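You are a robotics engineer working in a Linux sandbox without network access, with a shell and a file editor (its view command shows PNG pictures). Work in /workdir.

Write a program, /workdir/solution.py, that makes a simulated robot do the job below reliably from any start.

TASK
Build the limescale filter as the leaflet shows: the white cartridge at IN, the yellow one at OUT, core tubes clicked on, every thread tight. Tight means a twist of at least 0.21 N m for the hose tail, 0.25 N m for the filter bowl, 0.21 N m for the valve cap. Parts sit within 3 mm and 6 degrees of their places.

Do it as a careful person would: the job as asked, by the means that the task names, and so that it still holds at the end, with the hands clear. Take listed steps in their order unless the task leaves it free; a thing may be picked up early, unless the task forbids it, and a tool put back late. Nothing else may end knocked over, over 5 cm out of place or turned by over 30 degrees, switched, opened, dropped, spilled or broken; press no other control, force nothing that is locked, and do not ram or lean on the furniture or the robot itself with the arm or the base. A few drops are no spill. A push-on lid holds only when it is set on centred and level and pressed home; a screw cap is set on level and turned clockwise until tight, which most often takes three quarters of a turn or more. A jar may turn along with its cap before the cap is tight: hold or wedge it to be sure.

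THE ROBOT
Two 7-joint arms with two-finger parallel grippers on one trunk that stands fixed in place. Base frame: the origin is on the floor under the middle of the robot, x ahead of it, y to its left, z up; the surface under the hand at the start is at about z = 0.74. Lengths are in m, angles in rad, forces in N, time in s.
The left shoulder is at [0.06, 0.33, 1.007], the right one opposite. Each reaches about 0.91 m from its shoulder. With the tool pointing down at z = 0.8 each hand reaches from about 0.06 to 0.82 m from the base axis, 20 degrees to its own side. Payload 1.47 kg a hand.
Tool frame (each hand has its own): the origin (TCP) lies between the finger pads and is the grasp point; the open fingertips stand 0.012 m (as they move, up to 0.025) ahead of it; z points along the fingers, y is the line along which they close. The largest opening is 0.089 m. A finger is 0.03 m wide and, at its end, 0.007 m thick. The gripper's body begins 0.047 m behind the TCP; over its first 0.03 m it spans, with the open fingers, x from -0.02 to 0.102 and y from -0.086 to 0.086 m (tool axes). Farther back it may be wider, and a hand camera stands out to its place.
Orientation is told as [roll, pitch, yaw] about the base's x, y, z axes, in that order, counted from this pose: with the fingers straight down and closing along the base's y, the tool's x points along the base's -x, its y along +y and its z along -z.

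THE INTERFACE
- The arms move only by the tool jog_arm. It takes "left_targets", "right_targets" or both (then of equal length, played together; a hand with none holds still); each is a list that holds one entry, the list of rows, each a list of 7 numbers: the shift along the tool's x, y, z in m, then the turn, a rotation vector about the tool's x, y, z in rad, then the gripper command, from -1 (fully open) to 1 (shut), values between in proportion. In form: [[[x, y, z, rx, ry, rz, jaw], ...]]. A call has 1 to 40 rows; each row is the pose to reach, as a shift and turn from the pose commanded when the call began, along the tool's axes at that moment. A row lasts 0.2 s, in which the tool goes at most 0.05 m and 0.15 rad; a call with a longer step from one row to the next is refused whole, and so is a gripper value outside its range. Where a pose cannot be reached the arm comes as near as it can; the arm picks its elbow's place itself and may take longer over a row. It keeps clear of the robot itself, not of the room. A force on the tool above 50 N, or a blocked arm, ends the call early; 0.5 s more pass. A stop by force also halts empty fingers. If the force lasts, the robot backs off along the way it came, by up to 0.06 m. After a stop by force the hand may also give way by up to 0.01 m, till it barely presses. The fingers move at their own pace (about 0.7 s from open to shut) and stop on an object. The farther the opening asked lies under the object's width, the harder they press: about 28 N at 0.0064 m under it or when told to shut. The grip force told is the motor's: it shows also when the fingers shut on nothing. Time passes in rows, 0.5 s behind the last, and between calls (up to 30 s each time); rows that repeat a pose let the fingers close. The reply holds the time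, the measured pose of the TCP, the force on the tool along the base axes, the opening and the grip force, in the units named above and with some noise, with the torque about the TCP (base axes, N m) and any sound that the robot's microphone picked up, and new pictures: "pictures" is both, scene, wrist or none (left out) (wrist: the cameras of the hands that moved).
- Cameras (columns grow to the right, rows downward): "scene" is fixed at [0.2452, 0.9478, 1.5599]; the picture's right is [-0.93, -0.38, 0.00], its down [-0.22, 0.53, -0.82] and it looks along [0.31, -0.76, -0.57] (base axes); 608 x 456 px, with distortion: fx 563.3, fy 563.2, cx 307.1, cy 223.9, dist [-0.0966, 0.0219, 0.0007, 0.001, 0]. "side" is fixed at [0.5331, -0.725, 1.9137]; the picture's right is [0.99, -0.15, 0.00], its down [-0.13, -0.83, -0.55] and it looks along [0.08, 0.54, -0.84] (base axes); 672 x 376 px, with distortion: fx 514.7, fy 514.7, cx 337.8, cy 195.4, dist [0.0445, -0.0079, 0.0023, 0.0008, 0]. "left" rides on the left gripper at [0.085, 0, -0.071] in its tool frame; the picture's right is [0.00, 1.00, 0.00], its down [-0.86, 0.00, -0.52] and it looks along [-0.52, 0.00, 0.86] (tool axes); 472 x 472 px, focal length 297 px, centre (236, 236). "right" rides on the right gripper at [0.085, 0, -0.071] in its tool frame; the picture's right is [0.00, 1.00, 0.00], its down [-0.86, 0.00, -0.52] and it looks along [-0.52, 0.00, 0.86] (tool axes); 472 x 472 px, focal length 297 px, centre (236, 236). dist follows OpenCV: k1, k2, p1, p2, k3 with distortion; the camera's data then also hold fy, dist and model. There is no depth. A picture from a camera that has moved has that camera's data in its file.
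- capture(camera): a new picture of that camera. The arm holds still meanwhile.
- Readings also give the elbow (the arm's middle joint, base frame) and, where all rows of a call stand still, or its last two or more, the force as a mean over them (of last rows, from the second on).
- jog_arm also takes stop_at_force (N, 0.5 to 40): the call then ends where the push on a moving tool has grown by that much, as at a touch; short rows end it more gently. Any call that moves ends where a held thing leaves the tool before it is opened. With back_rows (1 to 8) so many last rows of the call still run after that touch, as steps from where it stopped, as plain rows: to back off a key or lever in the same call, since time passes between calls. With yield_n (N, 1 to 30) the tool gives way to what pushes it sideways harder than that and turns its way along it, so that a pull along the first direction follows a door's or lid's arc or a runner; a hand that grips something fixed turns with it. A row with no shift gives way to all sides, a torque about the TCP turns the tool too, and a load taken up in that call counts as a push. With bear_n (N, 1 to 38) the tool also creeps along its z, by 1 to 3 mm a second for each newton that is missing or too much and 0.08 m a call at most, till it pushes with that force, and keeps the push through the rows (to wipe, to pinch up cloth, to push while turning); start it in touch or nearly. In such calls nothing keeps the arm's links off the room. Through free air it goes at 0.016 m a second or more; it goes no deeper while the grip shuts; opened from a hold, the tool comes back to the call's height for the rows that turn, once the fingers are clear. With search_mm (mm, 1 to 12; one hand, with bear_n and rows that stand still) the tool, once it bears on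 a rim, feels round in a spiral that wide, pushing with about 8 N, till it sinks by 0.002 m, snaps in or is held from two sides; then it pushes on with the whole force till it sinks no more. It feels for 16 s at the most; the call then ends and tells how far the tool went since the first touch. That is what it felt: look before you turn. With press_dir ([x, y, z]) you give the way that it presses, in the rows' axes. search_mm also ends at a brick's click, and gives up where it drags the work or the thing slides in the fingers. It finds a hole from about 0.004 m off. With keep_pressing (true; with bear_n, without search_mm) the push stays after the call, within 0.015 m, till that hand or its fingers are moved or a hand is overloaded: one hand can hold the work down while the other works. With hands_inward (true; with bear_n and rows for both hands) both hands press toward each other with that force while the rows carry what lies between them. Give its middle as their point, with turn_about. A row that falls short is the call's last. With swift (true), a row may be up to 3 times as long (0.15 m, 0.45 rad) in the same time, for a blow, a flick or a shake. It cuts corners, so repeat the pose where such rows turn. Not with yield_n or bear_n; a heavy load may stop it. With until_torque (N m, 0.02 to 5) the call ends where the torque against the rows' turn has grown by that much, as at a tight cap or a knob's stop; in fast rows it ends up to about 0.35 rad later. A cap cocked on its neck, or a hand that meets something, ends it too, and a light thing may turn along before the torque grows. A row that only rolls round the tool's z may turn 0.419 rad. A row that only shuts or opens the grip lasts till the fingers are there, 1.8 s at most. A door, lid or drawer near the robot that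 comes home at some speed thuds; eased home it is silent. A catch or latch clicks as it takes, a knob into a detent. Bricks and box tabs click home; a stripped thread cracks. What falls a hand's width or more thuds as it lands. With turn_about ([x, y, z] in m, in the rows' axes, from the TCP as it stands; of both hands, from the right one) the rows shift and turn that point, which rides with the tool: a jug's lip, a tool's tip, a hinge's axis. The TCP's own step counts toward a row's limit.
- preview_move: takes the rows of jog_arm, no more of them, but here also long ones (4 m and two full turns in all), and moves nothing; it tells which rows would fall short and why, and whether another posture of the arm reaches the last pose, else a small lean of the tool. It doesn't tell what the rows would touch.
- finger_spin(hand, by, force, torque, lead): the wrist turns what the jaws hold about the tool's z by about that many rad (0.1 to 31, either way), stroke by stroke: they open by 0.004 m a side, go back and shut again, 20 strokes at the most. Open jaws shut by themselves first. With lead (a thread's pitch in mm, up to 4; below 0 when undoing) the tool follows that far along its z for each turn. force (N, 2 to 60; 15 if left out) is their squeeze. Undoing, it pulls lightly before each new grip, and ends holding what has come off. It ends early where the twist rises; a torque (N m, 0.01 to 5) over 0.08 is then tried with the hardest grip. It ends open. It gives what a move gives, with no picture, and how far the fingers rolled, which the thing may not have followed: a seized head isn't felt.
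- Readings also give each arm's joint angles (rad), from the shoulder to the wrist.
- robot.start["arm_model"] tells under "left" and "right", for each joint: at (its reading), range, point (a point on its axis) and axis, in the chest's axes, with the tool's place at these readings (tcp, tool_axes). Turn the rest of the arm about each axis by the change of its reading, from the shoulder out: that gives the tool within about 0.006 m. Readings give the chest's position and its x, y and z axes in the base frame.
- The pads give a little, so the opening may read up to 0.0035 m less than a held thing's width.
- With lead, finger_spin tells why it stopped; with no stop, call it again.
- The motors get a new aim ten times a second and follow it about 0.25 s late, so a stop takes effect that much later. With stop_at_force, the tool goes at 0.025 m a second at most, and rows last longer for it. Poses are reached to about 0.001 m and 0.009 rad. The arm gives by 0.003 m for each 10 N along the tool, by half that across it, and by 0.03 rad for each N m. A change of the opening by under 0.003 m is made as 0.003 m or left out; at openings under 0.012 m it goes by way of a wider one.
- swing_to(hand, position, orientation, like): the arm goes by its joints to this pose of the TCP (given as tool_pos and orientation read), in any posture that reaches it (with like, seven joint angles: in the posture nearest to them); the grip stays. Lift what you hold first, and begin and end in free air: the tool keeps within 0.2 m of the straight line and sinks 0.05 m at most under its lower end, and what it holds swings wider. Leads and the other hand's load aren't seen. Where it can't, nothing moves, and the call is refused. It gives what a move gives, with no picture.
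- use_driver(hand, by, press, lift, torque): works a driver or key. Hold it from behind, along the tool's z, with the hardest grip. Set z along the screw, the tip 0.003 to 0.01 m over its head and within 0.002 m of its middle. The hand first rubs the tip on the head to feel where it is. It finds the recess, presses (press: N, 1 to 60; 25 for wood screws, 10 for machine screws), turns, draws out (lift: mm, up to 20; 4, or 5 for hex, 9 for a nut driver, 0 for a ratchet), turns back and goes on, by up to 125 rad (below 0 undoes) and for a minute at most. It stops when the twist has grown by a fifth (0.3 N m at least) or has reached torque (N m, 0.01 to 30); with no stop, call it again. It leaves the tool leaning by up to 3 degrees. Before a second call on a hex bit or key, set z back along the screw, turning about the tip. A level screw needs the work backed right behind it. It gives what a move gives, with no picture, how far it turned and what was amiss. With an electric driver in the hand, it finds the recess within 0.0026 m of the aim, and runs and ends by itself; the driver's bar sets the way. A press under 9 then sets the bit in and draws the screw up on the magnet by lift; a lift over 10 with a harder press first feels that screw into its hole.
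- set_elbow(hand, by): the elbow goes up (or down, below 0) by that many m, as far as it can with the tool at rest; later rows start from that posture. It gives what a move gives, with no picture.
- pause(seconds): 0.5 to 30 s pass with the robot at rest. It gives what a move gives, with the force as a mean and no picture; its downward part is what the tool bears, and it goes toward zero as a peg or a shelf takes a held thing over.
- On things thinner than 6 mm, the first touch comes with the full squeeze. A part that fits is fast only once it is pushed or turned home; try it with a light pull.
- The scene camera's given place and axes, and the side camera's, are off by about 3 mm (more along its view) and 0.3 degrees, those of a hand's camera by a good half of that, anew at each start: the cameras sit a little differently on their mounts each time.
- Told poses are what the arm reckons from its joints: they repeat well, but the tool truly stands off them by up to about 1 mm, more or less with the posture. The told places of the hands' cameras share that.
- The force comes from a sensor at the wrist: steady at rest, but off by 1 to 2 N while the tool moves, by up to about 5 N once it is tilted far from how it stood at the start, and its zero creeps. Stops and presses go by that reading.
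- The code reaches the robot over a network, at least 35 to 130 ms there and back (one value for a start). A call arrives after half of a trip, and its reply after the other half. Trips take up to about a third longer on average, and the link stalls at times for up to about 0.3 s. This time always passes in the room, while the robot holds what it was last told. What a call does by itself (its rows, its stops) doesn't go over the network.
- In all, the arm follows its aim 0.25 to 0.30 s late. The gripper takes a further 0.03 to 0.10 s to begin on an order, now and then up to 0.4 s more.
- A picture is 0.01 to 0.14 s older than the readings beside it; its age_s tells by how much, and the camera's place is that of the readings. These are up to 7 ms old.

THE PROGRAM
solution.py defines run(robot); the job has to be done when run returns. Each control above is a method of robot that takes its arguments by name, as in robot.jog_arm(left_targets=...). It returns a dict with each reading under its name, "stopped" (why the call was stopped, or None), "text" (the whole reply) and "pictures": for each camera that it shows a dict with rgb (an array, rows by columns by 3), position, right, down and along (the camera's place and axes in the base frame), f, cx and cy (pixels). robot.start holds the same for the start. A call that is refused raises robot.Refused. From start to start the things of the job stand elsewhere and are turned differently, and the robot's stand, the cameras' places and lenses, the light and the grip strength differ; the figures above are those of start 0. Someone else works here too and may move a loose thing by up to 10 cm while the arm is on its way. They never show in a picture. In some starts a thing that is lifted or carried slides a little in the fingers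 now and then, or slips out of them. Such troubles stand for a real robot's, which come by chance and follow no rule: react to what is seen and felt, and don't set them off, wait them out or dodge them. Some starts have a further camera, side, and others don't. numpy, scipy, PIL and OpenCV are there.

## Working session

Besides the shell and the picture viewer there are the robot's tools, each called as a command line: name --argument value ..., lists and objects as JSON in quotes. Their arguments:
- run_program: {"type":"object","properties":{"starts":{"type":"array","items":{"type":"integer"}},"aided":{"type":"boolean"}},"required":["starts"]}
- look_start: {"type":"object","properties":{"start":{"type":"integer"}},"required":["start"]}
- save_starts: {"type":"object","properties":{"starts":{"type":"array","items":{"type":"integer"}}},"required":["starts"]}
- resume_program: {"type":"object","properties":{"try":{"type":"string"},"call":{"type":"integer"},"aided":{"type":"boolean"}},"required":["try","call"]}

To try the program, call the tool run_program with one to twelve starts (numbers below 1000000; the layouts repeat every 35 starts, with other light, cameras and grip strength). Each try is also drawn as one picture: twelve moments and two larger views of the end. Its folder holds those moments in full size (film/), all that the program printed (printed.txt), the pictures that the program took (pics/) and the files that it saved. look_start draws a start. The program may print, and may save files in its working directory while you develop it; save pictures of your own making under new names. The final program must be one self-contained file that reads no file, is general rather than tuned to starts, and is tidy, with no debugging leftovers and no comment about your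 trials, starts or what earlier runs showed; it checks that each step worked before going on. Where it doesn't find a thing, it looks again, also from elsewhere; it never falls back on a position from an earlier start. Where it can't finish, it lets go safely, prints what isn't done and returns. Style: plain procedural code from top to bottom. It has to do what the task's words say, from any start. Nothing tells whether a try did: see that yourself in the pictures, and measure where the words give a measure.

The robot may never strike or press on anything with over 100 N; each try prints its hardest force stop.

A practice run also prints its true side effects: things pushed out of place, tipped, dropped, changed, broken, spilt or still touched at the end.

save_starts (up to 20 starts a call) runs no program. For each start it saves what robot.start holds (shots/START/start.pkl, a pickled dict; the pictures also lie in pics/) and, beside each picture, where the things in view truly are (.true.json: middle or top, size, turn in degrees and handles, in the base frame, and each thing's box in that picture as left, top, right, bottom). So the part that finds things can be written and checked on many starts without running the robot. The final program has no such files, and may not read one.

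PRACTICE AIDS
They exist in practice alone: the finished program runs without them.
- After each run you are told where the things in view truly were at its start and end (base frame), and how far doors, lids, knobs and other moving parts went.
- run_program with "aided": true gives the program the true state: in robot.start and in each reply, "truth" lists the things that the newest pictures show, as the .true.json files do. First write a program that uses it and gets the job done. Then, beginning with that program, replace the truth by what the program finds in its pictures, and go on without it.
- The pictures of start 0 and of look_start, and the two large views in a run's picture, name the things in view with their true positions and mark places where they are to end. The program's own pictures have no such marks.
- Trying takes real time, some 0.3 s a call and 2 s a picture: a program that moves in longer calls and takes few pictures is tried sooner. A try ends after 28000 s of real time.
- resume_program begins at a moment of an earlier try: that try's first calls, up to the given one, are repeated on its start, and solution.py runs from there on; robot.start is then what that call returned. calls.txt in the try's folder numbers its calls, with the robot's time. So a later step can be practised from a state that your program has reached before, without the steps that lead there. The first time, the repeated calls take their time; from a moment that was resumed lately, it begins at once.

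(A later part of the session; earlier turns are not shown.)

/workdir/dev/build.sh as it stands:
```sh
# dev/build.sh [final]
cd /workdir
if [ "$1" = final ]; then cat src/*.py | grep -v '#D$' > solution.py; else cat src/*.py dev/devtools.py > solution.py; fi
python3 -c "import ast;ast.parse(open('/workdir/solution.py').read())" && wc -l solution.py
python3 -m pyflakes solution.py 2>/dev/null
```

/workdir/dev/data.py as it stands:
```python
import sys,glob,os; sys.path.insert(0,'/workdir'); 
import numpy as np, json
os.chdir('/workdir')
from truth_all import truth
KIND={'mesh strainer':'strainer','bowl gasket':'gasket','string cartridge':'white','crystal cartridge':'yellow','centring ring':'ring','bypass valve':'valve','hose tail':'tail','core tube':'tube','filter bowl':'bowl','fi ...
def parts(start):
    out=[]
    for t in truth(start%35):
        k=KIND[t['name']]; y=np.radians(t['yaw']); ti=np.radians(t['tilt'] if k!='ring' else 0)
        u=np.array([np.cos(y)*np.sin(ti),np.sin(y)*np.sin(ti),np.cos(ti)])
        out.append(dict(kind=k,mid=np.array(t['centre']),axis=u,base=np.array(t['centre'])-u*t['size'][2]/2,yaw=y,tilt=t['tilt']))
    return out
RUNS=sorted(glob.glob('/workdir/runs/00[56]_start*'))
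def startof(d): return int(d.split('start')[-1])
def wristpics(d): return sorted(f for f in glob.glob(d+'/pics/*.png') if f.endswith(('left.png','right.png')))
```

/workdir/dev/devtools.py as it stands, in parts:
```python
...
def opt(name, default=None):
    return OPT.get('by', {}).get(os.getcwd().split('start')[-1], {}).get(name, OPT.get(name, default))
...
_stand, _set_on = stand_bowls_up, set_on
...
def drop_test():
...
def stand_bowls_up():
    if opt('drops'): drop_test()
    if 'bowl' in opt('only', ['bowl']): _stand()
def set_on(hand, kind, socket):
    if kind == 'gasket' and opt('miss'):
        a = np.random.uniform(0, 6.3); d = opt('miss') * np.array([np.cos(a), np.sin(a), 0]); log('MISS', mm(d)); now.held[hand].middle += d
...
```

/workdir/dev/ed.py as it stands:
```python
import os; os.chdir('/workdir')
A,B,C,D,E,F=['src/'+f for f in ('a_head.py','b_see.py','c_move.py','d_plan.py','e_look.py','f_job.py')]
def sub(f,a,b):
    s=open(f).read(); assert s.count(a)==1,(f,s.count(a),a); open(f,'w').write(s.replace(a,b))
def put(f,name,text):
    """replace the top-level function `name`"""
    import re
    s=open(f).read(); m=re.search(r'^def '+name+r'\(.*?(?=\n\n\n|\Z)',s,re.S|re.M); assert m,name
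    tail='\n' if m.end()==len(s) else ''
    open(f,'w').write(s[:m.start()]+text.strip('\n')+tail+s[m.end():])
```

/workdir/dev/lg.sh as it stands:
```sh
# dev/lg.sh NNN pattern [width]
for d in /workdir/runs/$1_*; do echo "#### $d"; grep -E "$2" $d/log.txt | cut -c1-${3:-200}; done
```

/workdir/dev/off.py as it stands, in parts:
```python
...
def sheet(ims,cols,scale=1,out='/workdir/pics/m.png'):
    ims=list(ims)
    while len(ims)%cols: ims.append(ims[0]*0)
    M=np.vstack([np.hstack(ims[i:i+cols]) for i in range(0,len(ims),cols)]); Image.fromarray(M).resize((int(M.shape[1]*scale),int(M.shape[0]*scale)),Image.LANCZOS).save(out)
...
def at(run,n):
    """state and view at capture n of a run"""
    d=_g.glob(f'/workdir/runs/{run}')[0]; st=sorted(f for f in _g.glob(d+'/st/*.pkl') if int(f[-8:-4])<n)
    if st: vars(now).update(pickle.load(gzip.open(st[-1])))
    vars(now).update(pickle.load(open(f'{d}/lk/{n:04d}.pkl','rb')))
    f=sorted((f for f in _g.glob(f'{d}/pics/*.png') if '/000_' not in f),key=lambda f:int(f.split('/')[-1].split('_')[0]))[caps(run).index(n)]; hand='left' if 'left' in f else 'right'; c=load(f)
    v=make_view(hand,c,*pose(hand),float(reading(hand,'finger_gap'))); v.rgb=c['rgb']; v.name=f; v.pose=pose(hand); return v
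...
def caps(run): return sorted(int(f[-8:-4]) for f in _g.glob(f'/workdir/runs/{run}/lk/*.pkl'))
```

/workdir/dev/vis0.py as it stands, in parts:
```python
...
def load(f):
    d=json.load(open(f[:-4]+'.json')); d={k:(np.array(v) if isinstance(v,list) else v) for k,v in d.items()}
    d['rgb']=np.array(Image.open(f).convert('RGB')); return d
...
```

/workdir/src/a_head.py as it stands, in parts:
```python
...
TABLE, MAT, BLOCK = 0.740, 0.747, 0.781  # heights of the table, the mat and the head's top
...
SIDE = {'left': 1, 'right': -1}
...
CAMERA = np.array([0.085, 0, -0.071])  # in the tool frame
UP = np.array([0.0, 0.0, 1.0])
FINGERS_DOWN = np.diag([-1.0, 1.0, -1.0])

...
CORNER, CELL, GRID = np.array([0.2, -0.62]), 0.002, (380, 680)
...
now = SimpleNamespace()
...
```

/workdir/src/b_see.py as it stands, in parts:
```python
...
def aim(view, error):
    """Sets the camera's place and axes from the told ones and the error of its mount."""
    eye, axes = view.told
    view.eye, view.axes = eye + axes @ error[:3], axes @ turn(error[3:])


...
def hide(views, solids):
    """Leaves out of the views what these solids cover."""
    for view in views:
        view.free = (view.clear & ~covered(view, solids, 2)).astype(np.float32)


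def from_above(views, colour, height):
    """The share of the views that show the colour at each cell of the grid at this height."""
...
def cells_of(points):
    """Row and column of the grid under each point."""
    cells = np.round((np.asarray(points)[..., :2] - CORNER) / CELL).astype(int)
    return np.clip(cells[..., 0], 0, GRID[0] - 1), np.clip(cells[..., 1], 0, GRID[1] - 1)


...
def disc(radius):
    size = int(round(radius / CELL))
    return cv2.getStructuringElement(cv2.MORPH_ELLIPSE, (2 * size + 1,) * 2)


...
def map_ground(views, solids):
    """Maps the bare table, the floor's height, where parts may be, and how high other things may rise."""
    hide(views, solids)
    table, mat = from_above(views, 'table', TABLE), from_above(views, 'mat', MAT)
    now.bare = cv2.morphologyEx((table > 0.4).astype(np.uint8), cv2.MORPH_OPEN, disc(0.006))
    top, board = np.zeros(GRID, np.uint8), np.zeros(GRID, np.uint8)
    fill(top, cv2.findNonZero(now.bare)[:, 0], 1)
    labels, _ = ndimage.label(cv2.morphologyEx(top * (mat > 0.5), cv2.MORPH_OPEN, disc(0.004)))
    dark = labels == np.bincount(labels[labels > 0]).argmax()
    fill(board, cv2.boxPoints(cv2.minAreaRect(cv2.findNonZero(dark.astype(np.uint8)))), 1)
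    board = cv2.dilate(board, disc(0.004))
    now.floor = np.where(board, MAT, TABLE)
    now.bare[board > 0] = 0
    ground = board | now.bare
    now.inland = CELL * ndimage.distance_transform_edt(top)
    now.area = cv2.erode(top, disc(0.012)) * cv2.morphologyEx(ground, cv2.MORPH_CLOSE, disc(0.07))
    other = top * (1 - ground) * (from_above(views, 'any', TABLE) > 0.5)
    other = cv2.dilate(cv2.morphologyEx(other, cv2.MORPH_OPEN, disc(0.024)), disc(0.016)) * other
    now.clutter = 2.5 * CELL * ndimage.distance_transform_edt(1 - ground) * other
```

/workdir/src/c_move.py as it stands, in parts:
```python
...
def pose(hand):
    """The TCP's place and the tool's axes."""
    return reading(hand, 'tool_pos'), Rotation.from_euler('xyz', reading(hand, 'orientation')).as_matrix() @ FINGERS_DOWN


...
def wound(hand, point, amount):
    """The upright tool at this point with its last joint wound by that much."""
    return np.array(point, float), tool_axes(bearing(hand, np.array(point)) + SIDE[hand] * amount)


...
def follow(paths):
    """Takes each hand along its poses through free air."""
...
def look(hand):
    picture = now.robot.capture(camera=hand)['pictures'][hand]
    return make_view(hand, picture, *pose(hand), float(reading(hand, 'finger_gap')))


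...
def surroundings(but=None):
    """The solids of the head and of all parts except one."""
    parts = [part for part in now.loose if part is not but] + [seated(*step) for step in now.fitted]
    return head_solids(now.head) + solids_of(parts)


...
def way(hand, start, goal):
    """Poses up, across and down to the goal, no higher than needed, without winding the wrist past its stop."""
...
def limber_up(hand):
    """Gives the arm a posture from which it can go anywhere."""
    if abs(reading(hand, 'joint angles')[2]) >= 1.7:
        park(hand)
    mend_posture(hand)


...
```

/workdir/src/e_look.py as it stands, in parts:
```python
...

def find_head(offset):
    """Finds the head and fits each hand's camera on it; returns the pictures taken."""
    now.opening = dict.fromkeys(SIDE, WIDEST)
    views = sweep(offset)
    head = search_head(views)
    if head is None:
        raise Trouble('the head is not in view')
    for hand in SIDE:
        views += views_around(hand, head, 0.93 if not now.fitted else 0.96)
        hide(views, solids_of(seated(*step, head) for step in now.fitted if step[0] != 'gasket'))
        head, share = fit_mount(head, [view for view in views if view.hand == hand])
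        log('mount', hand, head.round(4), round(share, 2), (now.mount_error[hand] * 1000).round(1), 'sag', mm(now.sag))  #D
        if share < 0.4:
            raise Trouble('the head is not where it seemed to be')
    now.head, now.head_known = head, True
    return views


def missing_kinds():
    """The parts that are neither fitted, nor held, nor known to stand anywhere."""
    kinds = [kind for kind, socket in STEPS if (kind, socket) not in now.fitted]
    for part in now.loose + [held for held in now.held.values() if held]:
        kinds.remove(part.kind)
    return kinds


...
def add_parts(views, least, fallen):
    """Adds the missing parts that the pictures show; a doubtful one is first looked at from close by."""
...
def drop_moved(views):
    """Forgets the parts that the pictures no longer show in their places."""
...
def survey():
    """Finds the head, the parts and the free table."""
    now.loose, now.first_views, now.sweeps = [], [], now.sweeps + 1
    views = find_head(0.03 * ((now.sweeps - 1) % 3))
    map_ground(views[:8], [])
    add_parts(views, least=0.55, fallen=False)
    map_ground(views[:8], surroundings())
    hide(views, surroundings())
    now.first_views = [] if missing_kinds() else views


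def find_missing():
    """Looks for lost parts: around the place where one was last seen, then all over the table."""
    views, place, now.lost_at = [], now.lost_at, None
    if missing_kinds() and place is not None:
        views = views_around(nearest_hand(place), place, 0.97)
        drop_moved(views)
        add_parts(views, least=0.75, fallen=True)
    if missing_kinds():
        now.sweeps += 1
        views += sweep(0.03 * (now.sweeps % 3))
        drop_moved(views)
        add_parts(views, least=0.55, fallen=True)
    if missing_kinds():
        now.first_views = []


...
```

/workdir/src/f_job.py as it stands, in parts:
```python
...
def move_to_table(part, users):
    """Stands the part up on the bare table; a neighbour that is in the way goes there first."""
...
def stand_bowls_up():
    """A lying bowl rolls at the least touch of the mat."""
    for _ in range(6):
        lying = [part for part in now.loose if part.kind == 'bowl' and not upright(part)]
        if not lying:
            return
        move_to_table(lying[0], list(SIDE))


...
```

```bash
cd /workdir && sh dev/lg.sh 026 'found|DROP|RESULT|TROUBLE|REGRIP|moved|confirm|heard|Error|END' 260 | sed 's/array(//g; s/found.\{150,\}/found .../'
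```

```text
#### /workdir/runs/026_start177
[33 42s r133] found ...
[43 87s r195] DROP strainer from [655.4 101.1 843.1] socket IN port off 61
[53 98s r218] found str(740.6,188.1,755.0 t91 y-175 m0.90) missing []
[62 109s r239]    confirm str(740.6,188.1,755.0 t91 y-175 m0.90) -> str(741.9,188.1,754.9 t88 y-176) 1.09 3
[62 109s r239] RESULT strainer true ([743., 189., 755.]), 'on head', [-206.1,   87.2,  755. ]), {'yaw': 96.0, 'tilt': 90}) got ['str(741.9,188.1,754.9 t88 y-176 m0.90)'] err 1.5
[69 119s r260] TROUBLE the cap is not where it was
[80 135s r290]    moved tai(495.5,-236.8,761.3 t106 y-141 m0.91) tai(495.7,-237.1,760.4 t101 y-137) 0.57 3
[80 135s r290] found cap(542.5,-156.1,759.6 m1.22) tai(494.8,-244.2,762.4 t89 y-147 m1.06) missing []
[90 151s r323] DROP tail from [ 626.9 -155.2  847.7] socket OUT port off 80
[100 162s r343] found tai(628.1,-214.9,761.7 t110 y170 m1.11) missing []
[100 162s r343] RESULT tail true ([ 627., -216.,  761.]), 'on head', [198.7, -29.4, 761. ]), {'yaw': 58.0, 'tilt': 109}) got ['tai(628.1,-214.9,761.7 t110 y170 m1.11)'] err 1.7
[112 183s r396] DROP gasket from [660.2  41.9 840.2] socket IN neck off 7
[122 193s r418] found gas(654.6,32.3,794.1 t23 y-41 m1.13) missing []
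[122 193s r418] RESULT gasket true ([656.,  33., 794.]), 'on head', [-50.3,   0. , 794. ]), {'yaw': -108.0, 'tilt': 23}) got ['gas(654.6,32.3,794.1 t23 y-41 m1.13)'] err 1.5
[132 212s r459] DROP tube from [644.5   1.1 888.1] socket IN neck off 99
[143 228s r492] found tub(654.8,-31.3,798.4 t74 y-72 m1.10) missing []
[143 228s r492] RESULT tube true ([656., -31., 798.]), 'on head', [ 1.37e+01, -1.00e-01,  7.98e+02]), {'yaw': -46.0, 'tilt': 73}) got ['tub(654.8,-31.3,798.4 t74 y-72 m1.10)'] err 1.3
[143 228s r492] END real 492
#### /workdir/runs/026_start178
[33 41s r126] found ...
[43 77s r169]    confirm rin(434.8,-325.0,746.0 m1.30) -> rin(435.1,-325.7,746.0) 1.22 3
[52 90s r198]    NOTE heard: thud
[54 92s r202]    NOTE heard: thud
[56 97s r213] DROP gasket from [652.9 -60.4 840.1] socket OUT neck off 5
[66 107s r233] found gas(642.2,-32.6,797.6 t5 y117 m1.17) missing []
[66 107s r233] RESULT gasket true ([641., -34., 797.]), 'on head', [ 17. , -14.8, 797. ]), {'yaw': -70.0, 'tilt': 5}) got ['gas(642.2,-32.6,797.6 t5 y117 m1.17)'] err 1.9
[76 128s r275] DROP tube from [644.2   1.2 884.4] socket IN neck off 81
[87 144s r308] found tub(644.0,4.2,800.3 t2 y177 m1.11) missing []
[87 144s r308] RESULT tube true ([640.,   5., 818.]), 'on head', [-22. , -15.8, 818. ]), {'yaw': -80.0, 'tilt': 0}) got ['tub(644.0,4.2,800.3 t2 y177 m1.11)'] err 18.1
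[97 166s r345] DROP white cartridge from [656.9  34.9 929.6] socket IN neck off 28
[107 180s r373]    moved tub(644.0,4.2,800.3 t2 y177 m1.11) tub(644.7,4.9,800.3 t2 y177) 0.19 3
[107 180s r375] found tub(546.6,15.2,754.3 t87 y86 m1.18) whi(651.5,21.5,823.1 t30 y-106 m1.29) missing []
[107 180s r375] RESULT white cartridge true ([652.,  22., 821.]), 'on head', [-39. ,  -3.8, 821. ]), {'yaw': -167.0, 'tilt': 30}) got ['whi(651.5,21.5,823.1 t30 y-106 m1.29)'] err 2.2
[118 206s r434] DROP yellow cartridge from [652.4 -35.1 928.2] socket OUT neck off 94
[127 216s r458]    moved gas(642.2,-32.6,797.6 t5 y117 m1.17) gas(639.5,-34.2,797.5 t5 y117) 0.11 3
[127 216s r458]    moved tub(546.6,15.2,754.3 t87 y86 m1.18) tub(545.9,16.3,754.3 t88 y84) 0.32 3
[127 216s r468] found tub(539.5,17.7,754.0 t91 y-83 m1.11) gas(634.1,-38.0,797.7 t5 y135 m1.08) yel(571.3,78.3,764.2 t89 y68 m0.85) missing []
[127 216s r468] RESULT yellow cartridge true ([571.,  76., 765.]), 'on head', [-93.1, -84.7, 765. ]), {'yaw': 158.0, 'tilt': 90}) got ['yel(571.3,78.3,764.2 t89 y68 m0.85)'] err 2.4
[127 216s r468] END real 468
#### /workdir/runs/026_start179
[34 44s r139] found ...
[44 90s r186]    confirm tai(591.7,106.9,762.7 t88 y108 m0.78) -> tai(591.2,109.6,762.6 t89 y104) 1.07 3
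[57 105s r210]    confirm str(429.2,53.3,751.5 m0.77) -> str(427.8,54.2,751.6) 1.18 3
[69 127s r244]    confirm val(522.5,-54.2,751.1 t95 y-1 m0.74) -> val(524.0,-56.9,744.7 t89 y3) 1.2 3
[79 143s r274]    confirm bow(765.0,267.8,786.1 m0.73) -> bow(764.1,268.1,786.3) 0.99 3
[91 169s r323] DROP yellow cartridge from [697.7 186.  878.1] socket OUT neck off 263
[102 188s r356]    moved tub(604.7,247.7,784.3 m1.24) tub(606.5,248.8,784.3) 0.12 3
[102 188s r356]    moved rin(525.5,301.2,751.1 t13 y-177 m1.21) rin(524.8,301.1,750.9 t14 y179) 0.24 2
[102 188s r362] found tub(547.3,228.8,755.0 t83 y-1 m1.19) yel(626.3,273.4,764.5 t89 y65 m0.93) missing ['ring']
[115 210s r409] found rin(525.0,301.1,750.8 t14 y178 m0.79) missing []
[125 229s r445]    confirm rin(525.0,301.1,750.8 t14 y178 m0.79) -> rin(524.7,301.0,751.1 t14 y179) 1.19 3
[125 229s r445] RESULT yellow cartridge true ([627., 272., 765.]), 'on head', [-241.3,  -80.6,  765. ]), {'yaw': 154.0, 'tilt': 90}) got ['yel(626.3,273.4,764.5 t89 y65 m0.93)'] err 1.7
[135 250s r492] DROP ring from [693.4  47.7 895.2] socket IN neck off 101
[144 261s r517] found rin(621.3,83.2,766.7 t53 y-8 m1.04) missing []
[144 261s r517] RESULT ring true ([621.,  82., 766.]), 'on head', [-51.3, -86.3, 766. ]), {'yaw': 73.0, 'tilt': 129}) got ['rin(621.3,83.2,766.7 t53 y-8 m1.04)'] err 1.4
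[157 287s r578] DROP bowl from [727.1 147.2 926.9] socket IN neck off 110
[166 298s r608] found bow(786.1,74.4,773.6 t94 y-5 m0.87) missing []
[166 298s r608] RESULT bowl true ([786.,  73., 775.]), 'on head', [-42.6,  78.7, 775. ]), {'yaw': 106.0, 'tilt': 94}) got ['bow(786.1,74.4,773.6 t94 y-5 m0.87)'] err 2.0
[176 323s r653] DROP strainer from [707.6 148.2 844.5] socket IN port off 61
[186 334s r675]    moved rin(524.7,301.0,751.1 t14 y179 m0.79) rin(525.0,301.1,750.7 t14 y-179) 0.38 2
[186 334s r677] found str(680.3,193.8,755.1 t91 y-103 m1.12) missing ['ring']
[199 352s r721] found rin(524.9,300.9,750.8 t14 y-179 m0.80) missing []
[199 352s r721] RESULT strainer true ([681., 192., 755.]), 'on head', [-161.4,  -26.5,  755. ]), {'yaw': 165.0, 'tilt': 90}) got ['str(680.3,193.8,755.1 t91 y-103 m1.12)'] err 1.9
[199 352s r721] END real 721
#### /workdir/runs/026_start181
[33 41s r119] found ...
[45 80s r174] DROP tail from [654.1  15.  849.1] socket OUT port off 48
[56 96s r206] found tai(733.3,135.5,761.3 t115 y-128 m0.93) missing []
[56 96s r206] RESULT tail true ([730., 134., 762.]), 'on head', [ -2.1,  75.9, 762. ]), {'yaw': -29.0, 'tilt': 110}) got ['tai(733.3,135.5,761.3 t115 y-128 m0.93)'] err 3.7
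[67 115s r252] DROP gasket from [657.1 124.8 840.1] socket OUT neck off 78
[77 125s r274] found gas(669.3,146.3,791.9 t19 y-67 m1.18) missing []
[77 125s r274] RESULT gasket true ([668., 145., 792.]), 'on head', [-13.2,  13.9, 792. ]), {'yaw': -116.0, 'tilt': 19}) got ['gas(669.3,146.3,791.9 t19 y-67 m1.18)'] err 1.9
[87 142s r311] DROP tube from [655.  184.  886.1] socket IN neck off 60
[97 154s r334] found  missing ['tube']
[111 171s r386] found tub(622.8,247.7,775.3 t28 y-115 m0.57) missing []
[121 195s r427]    confirm tub(622.8,247.7,775.3 t28 y-115 m0.57) -> tub(616.3,252.4,766.8 t28 y-64) 0.19 3
[121 195s r433] found  missing ['tube']
[121 195s r433] RESULT tube true ([268., 417., 747.]), 'on head', [-285.5, -385.9,  747. ]), {'yaw': -37.0, 'tilt': 90}) got [] err None
[124 206s r455] TROUBLE the white cartridge is not where it was
[135 223s r488] found whi(563.3,-19.1,779.0 m1.30) missing []
[145 244s r536] DROP yellow cartridge from [652.9 115.2 928.8] socket OUT neck off 90
[154 253s r556]    moved tai(733.3,135.5,761.3 t115 y-128 m0.93) tai(732.3,134.2,760.6 t113 y-131) 0.34 3
[154 253s r556]    moved gas(669.3,146.3,791.9 t19 y-67 m1.18) gas(668.3,145.5,791.9 t19 y-67) 0.07 3
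[154 253s r562] found tai(748.8,96.1,761.4 t112 y174 m1.06) gas(664.8,134.3,782.2 m1.15) yel(723.3,147.0,764.3 t88 y87 m0.82) missing []
[154 253s r562] RESULT yellow cartridge true ([722., 146., 765.]), 'on head', [-14.1,  67.9, 765. ]), {'yaw': -3.0, 'tilt': 90}) got ['yel(723.3,147.0,764.3 t88 y87 m0.82)'] err 1.7
[154 253s r562] END real 562
#### /workdir/runs/026_start182
[33 42s r130] found ...
[44 83s r177]    confirm str(373.4,-539.1,748.0 t78 y169 m0.87) -> str(352.0,-550.7,748.0 t83 y91) 0.51 3
[44 83s r182] found str(503.9,-5.1,758.5 m0.85) missing []
[54 108s r229] DROP white cartridge from [655.6  84.4 928.6] socket IN neck off 35
[63 117s r246] found whi(730.7,-31.4,765.5 t90 y143 m1.12) missing []
[73 133s r276]    confirm whi(730.7,-31.4,765.5 t90 y143 m1.12) -> whi(733.1,-30.3,765.2 t92 y144) 1.11 3
[73 133s r276] RESULT white cartridge true ([732., -31., 766.]), 'on head', [ 63.9,  76.5, 766. ]), {'yaw': 49.0, 'tilt': 88}) got ['whi(733.1,-30.3,765.2 t92 y144 m1.12)'] err 1.6
[83 153s r316] DROP yellow cartridge from [651.6  13.5 929. ] socket OUT neck off 80
[92 163s r335]    moved whi(733.1,-30.3,765.2 t92 y144 m1.12) whi(733.9,-30.3,765.0 t84 y147) 0.08 2
[92 163s r339] found whi(727.5,-51.4,765.5 t90 y140 m1.28) yel(747.1,-22.7,763.4 t93 y139 m1.01) missing []
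[92 163s r339] RESULT yellow cartridge true ([748., -22., 764.]), 'on head', [ 54.9,  92.5, 764. ]), {'yaw': 50.0, 'tilt': 90}) got ['yel(747.1,-22.7,763.4 t93 y139 m1.01)'] err 1.3
[101 179s r367] DROP ring from [655.8  84.6 893.8] socket IN neck off 68
[110 190s r391] found rin(658.1,75.2,802.2 t2 y-118 m1.23) missing []
[110 190s r391] RESULT ring true ([659.,  76., 803.]), 'on head', [-43.1,   3.5, 803. ]), {'yaw': 53.0, 'tilt': 0}) got ['rin(658.1,75.2,802.2 t2 y-118 m1.23)'] err 1.4
[119 208s r428] DROP bowl from [655.  -18.3 936.7] socket OUT neck off 30
[129 224s r476] found  missing ['bowl']
[142 243s r551] found bow(768.0,207.5,805.4 t127 y-58 m0.57) missing []
[152 274s r620]    confirm bow(768.0,207.5,805.4 t127 y-58 m0.57) -> bow(790.5,212.3,771.6 t91 y67) 0.17 3
[152 274s r642] found  missing ['bowl']
[152 274s r642] RESULT bowl true ([ 180., -149.,  757.]), 'on head', [ 181.9, -475.5,  757. ]), {'yaw': -177.0, 'tilt': 92}) got [] err None
[152 274s r642] END real 642
#### /workdir/runs/026_start183
[34 43s r126] found ...
[44 82s r168] DROP valve from [550.8 160.1 831.3] socket valve port off 201
[54 93s r187] found val(567.7,148.7,752.9 t88 y149 m1.25) missing []
[54 93s r187] RESULT valve true ([568., 149., 753.]), 'on head', [ -66.4, -135.3,  753. ]), {'yaw': -122.0, 'tilt': 90}) got ['val(567.7,148.7,752.9 t88 y149 m1.25)'] err 0.4
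[64 110s r210] DROP strainer from [606.2 182.5 835.4] socket IN port off 136
[74 121s r231] found str(608.1,182.3,758.4 m1.08) missing []
[74 121s r231] RESULT strainer true ([609., 183., 758.]), 'on head', [-100.3,  -94.3,  758. ]), {'yaw': -90.0, 'tilt': 0}) got ['str(608.1,182.3,758.4 m1.08)'] err 1.2
[84 137s r263] DROP cap from [673.3  83.3 847.4] socket valve port off 38
[94 148s r285] found cap(630.4,108.6,759.6 t180 y146 m1.04) missing []
[94 148s r285] RESULT cap true None got ['cap(630.4,108.6,759.6 t180 y146 m1.04)'] err None
[105 171s r331] DROP tail from [668.9 -37.1 848.1] socket OUT port off 94
[115 182s r353] found tai(671.2,-121.0,762.5 t105 y43 m0.97) missing []
[115 182s r353] RESULT tail true ([ 672., -124.,  761.]), 'on head', [206.8, -31.9, 761. ]), {'yaw': 107.0, 'tilt': 110}) got ['tai(671.2,-121.0,762.5 t105 y43 m0.97)'] err 3.4
[115 182s r353] END real 353
#### /workdir/runs/026_start184
[33 44s r129] found ...
[42 79s r168]    confirm rin(549.0,-382.1,746.0 m0.71) -> rin(548.6,-382.2,745.9) 1.18 3
[53 96s r196] DROP cap from [624.3  32.6 848.4] socket valve port off 60
[64 113s r223]    moved bow(726.1,254.0,773.1 t92 y-77 m1.02) bow(727.3,255.5,773.5 t94 y-78) 0.32 2
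[64 113s r225] found bow(710.5,249.6,774.4 t91 y-77 m1.11) cap(570.9,35.4,759.5 t180 y172 m0.97) missing []
[64 113s r225] RESULT cap true None got ['cap(570.9,35.4,759.5 t180 y172 m0.97)'] err None
[77 137s r265] DROP tail from [623.9 -74.2 847. ] socket OUT port off 85
[87 147s r288] found tai(644.8,-56.7,795.4 t111 y-9 m1.03) missing []
[87 147s r288] RESULT tail true ([646., -56., 795.]), 'on head', [ 87.8,  -8. , 795. ]), {'yaw': 73.0, 'tilt': 109}) got ['tai(644.8,-56.7,795.4 t111 y-9 m1.03)'] err 1.4
[99 171s r336] DROP gasket from [657.9  92.3 844. ] socket IN neck off 72
[109 183s r363] found gas(651.7,75.6,794.6 t29 y-113 m1.12) missing []
[109 183s r363] RESULT gasket true ([652.,  76., 796.]), 'on head', [-44.2,  -2. , 796. ]), {'yaw': -114.0, 'tilt': 27}) got ['gas(651.7,75.6,794.6 t29 y-113 m1.12)'] err 1.5
[120 207s r405] DROP tube from [654.2 -20.2 874.5] socket OUT neck off 24
[131 224s r438] found tub(526.3,2.2,754.0 t83 y5 m1.25) missing []
[131 224s r438] RESULT tube true ([529.,   2., 754.]), 'on head', [  29.9, -125. ,  754. ]), {'yaw': -86.0, 'tilt': 90}) got ['tub(526.3,2.2,754.0 t83 y5 m1.25)'] err 2.7
[131 224s r438] END real 438
#### /workdir/runs/026_start185
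[35 45s r129] found ...
[44 84s r173]    confirm str(493.3,-10.4,758.5 m0.80) -> str(492.3,-11.3,758.8) 0.89 3
[54 105s r212] DROP tube from [654.9 132.9 877.7] socket IN neck off 39
[64 116s r233] found tub(531.2,171.5,754.4 t91 y-19 m1.17) missing []
[73 126s r255]    confirm tub(531.2,171.5,754.4 t91 y-19 m1.17) -> tub(534.6,170.4,754.0 t91 y-19) 1.19 3
[73 126s r255] RESULT tube true ([533., 169., 754.]), 'on head', [ -87.5, -122.4,  754. ]), {'yaw': -109.0, 'tilt': 90}) got ['tub(534.6,170.4,754.0 t91 y-19 m1.17)'] err 2.2
[82 146s r294] DROP white cartridge from [656.2 133.4 929. ] socket IN neck off 22
[91 155s r314]    moved tai(537.1,101.2,762.7 t90 y-173 m0.95) tai(537.0,103.9,762.7 t88 y-172) 0.58 3
[91 155s r317] found tai(537.0,108.6,762.6 t89 y-176 m1.00) whi(772.4,88.7,770.5 t73 y-98 m0.89) missing []
[91 155s r317] RESULT white cartridge true ([776.,  88., 760.]), 'on head', [ -6.5, 120.6, 760. ]), {'yaw': 176.0, 'tilt': 90}) got ['whi(772.4,88.7,770.5 t73 y-98 m0.89)'] err 11.2
[99 173s r348]    NOTE heard: thud, thud
[100 174s r355]    NOTE heard: thud
[101 178s r357] DROP yellow cartridge from [653.4  64.2 928.7] socket OUT neck off 72
[110 189s r383] found yel(648.4,87.2,806.5 t73 y101 m1.02) missing []
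[110 189s r383] RESULT yellow cartridge true ([647.,  86., 806.]), 'on head', [ -4.5,  -8.4, 806. ]), {'yaw': 11.0, 'tilt': 75}) got ['yel(648.4,87.2,806.5 t73 y101 m1.02)'] err 1.9
[120 210s r434] DROP bowl from [664.1  65.4 936.7] socket OUT neck off 90
[129 222s r459]    moved whi(772.4,88.7,770.5 t73 y-98 m0.89) whi(774.1,88.1,769.5 t70 y-100) 0.6 3
[129 222s r470] found whi(778.5,90.6,759.7 t89 y91 m0.82) missing ['bowl']
[141 244s r517]    moved bow(775.1,-229.2,771.0 t83 y-162 m0.98) bow(774.0,-230.1,771.2 t83 y-162) 0.12 3
[141 244s r551] found bow(735.7,54.7,787.0 m0.56) missing ['bowl']
[151 289s r620]    confirm bow(735.7,54.7,787.0 m0.56) -> bow(735.5,55.9,787.7) 0.58 3
[151 289s r652] found  missing ['bowl', 'bowl']
[151 289s r652] RESULT bowl true ([1150.,  262.,   27.]), 'on head', [-180.6,  494.6,   27. ]), {'yaw': 136.0, 'tilt': 91}) got [] err None
[151 289s r652] END real 652
```

```bash
cd /workdir && sed -i 's/^python3 -m pyflakes.*$/true/' dev/build.sh && cd dev && cat > t30.py <<'EOF'
from off import *
import glob
ims=[]
for run in ['026_start181','026_start182']:
    V=[at(run,n) for n in caps(run)[:8]]
    st=sorted(glob.glob(f'/workdir/runs/{run}/st/*.pkl'))[1]; vars(now).update(pickle.load(gzip.open(st)))
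    hide(V,[])
    for v in V:
        for i,c in enumerate('rgb'): v.tint[c]=v.rgb[...,i].astype(np.float32)
    im=np.dstack([from_above(V,c,TABLE) for c in 'rgb']).astype(np.uint8)
    e=now.area-cv2.erode(now.area,np.ones((3,3),np.uint8)); im[e>0]=(255,0,255)
    for x in np.arange(0.2,0.96,0.1): im[int(round((x-0.2)/CELL)),:12]=(255,255,0)
    ims.append(im[::-1,::-1])
sheet(ims,2)
EOF
python3 t30.py
```

```text
(no output)
```

View /workdir/pics/m.png

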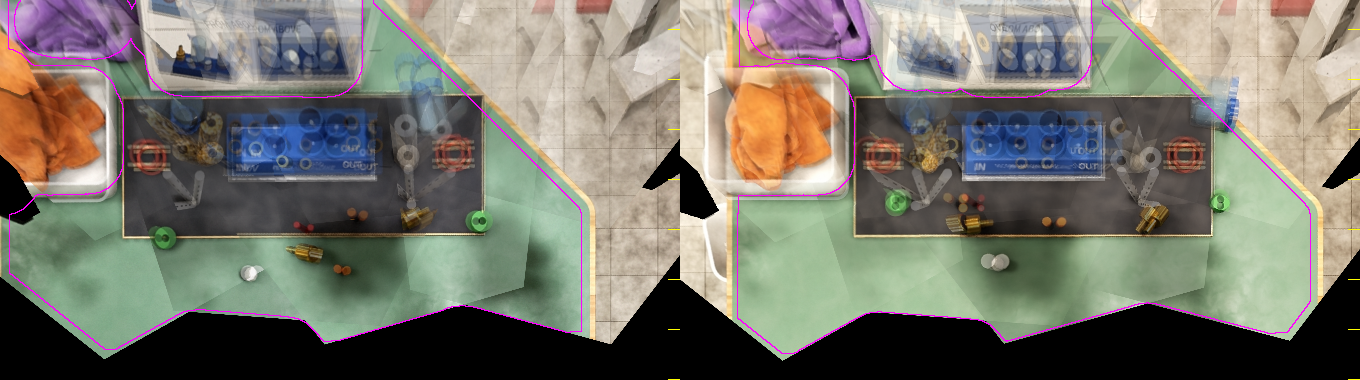

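```bash
cd /workdir/dev && cat > e46.py <<'EOF'
from ed import *
put(E,'sweep','''
def sweep(amount):
    """Pictures of the whole table by both hands at once, wound by about that much; no sweep is quite like the last."""
    views, offset = [], 0.03 * (now.sweeps % 3)
    now.sweeps += 1
    for x, y in (0.45, 0.125), (0.45, 0.365), (0.68, 0.365), (0.66, 0.125):
        for hand in SIDE:
            limber_up(hand)
        goals = {hand: wound(hand, [x - offset, 0.05 + SIDE[hand] * y, 1.0], amount + 12 * offset) for hand in SIDE}
        follow({hand: way(hand, pose(hand), goals[hand]) for hand in SIDE})
        views += [look(hand) for hand in SIDE]
    return views
''')
sub(E,'def find_head(offset):','def find_head():')
sub(E,'    views = sweep(offset)\n','    views = sweep(LOOKING_OUT)\n')
sub(E,'''    now.loose, now.first_views, now.sweeps = [], [], now.sweeps + 1
    views = find_head(0.03 * ((now.sweeps - 1) % 3))
''','''    now.loose, now.first_views = [], []
    views = find_head()
''')
sub(E,'''    if missing_kinds():
        now.sweeps += 1
        views += sweep(0.03 * (now.sweeps % 3))
        drop_moved(views)
        add_parts(views, least=0.55, fallen=True)
''','''    for amount, least in (LOOKING_OUT, 0.75), (LOOKING_BACK, 0.55):
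        if missing_kinds():
            views += sweep(amount)
            drop_moved(views)
            add_parts(views, least, fallen=True)
''')
sub(A,'''UP = np.array([0.0, 0.0, 1.0])
''','''LOOKING_OUT, LOOKING_BACK = 0.3, 2.6  # how far the last joint is wound when the camera looks that way
UP = np.array([0.0, 0.0, 1.0])
''')
sub(B,'''    now.area = cv2.erode(top, disc(0.012)) * cv2.morphologyEx(ground, cv2.MORPH_CLOSE, disc(0.07))
    other = top * (1 - ground) * (from_above(views, 'any', TABLE) > 0.5)
''','''    seen = from_above(views, 'any', TABLE) > 0.5
    ground_or_unseen = cv2.morphologyEx(ground | ~seen, cv2.MORPH_CLOSE, disc(0.07))
    now.area = cv2.erode(top | ~seen, disc(0.012)) * ground_or_unseen
    other = top * (1 - ground) * seen
''')
EOF
python3 e46.py && cat > t30.py <<'EOF'
from off import *
import glob
ims=[]
for run in ['026_start181','026_start182','026_start179','026_start185']:
    V=[at(run,n) for n in caps(run)[:8]]
    st=sorted(glob.glob(f'/workdir/runs/{run}/st/*.pkl'))[1]; vars(now).update(pickle.load(gzip.open(st)))
    for v in V: aim(v,now.mount_error[v.hand])
    map_ground(V,surroundings())
    hide(V,[])
    for v in V:
        for i,c in enumerate('rgb'): v.tint[c]=v.rgb[...,i].astype(np.float32)
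    im=np.dstack([from_above(V,c,TABLE) for c in 'rgb']).astype(np.uint8)
    e=now.area-cv2.erode(now.area,np.ones((3,3),np.uint8)); im[e>0]=(255,0,255)
    ims.append(im[::-1,::-1])
sheet(ims,2)
EOF
python3 t30.py
```

```text
(no output)
```

View /workdir/pics/m.png

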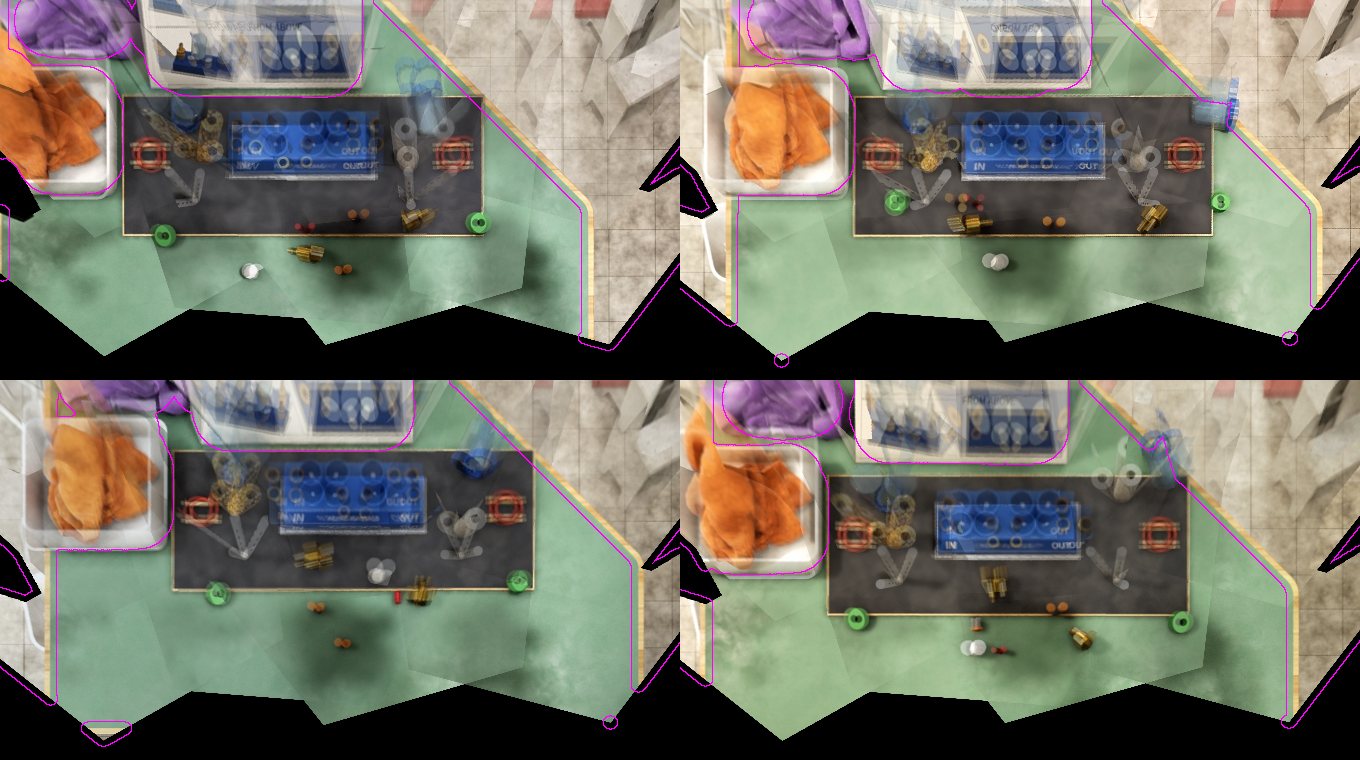

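```bash
cd /workdir/dev && cat > e47.py <<'EOF'
from ed import *
sub(B,'''    ground_or_unseen = cv2.morphologyEx(ground | ~seen, cv2.MORPH_CLOSE, disc(0.07))
    now.area = cv2.erode(top | ~seen, disc(0.012)) * ground_or_unseen
''','''    unseen = ~seen & (now.inland > 0.03).any(axis=0)
    now.area = cv2.erode(top | unseen, disc(0.012)) * cv2.morphologyEx(ground | unseen, cv2.MORPH_CLOSE, disc(0.07))
''')
sub(F,'''    """A lying bowl rolls at the least touch of the mat."""''','''    """A lying bowl rolls at the least touch of the mat; the one nearest to the table's edge comes first."""''')
sub(F,"move_to_table(lying[0], list(SIDE))","move_to_table(min(lying, key=lambda part: now.inland[cells_of(part.middle)]), list(SIDE))")
s=open('dev/devtools.py').read()
s=s.replace("    if opt('drops'): drop_test()\n    if 'bowl' in opt('only', ['bowl']): _stand()\n","    if 'bowl' in opt('only', ['bowl']): _stand()\n    if opt('drops'): drop_test()\n")
open('dev/devtools.py','w').write(s)
EOF
python3 e47.py; cd ..; sh dev/build.sh; echo '{"troubles":12,"real":1700,"drops":4,"regrip":true,"near":1.0}' > dev/options.json; tail -22 dev/devtools.py | head -4; grep -n "def stand_bowls_up" -A3 dev/devtools.py
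```

```text
2139 solution.py
            log('RESULT', kind, 'true', (mm(c), 'on head', mm(local), {k: v for k, v in t.items() if 'tilt' in k or 'turn' in k or 'yaw' in k or 'lean' in k}) if t else None, 'got', [describe(p) for p in got], 'err', mm(np.linalg.norm(got[0].middle - c)) if got and t else None)
            if not got:
                p = new_part(kind, c if t else [0.21, 0, 0.75]); p.skip = True; now.loose.append(p)
            elif opt('regrip') and np.abs(((got[0].middle - [*now.head[:2], 0]) @ turn(now.head[2] * UP))[:2] / [0.17, 0.085]).max() < 1:
108:def stand_bowls_up():
109-    if 'bowl' in opt('only', ['bowl']): _stand()
110-    if opt('drops'): drop_test()
111-def set_on(hand, kind, socket):
```

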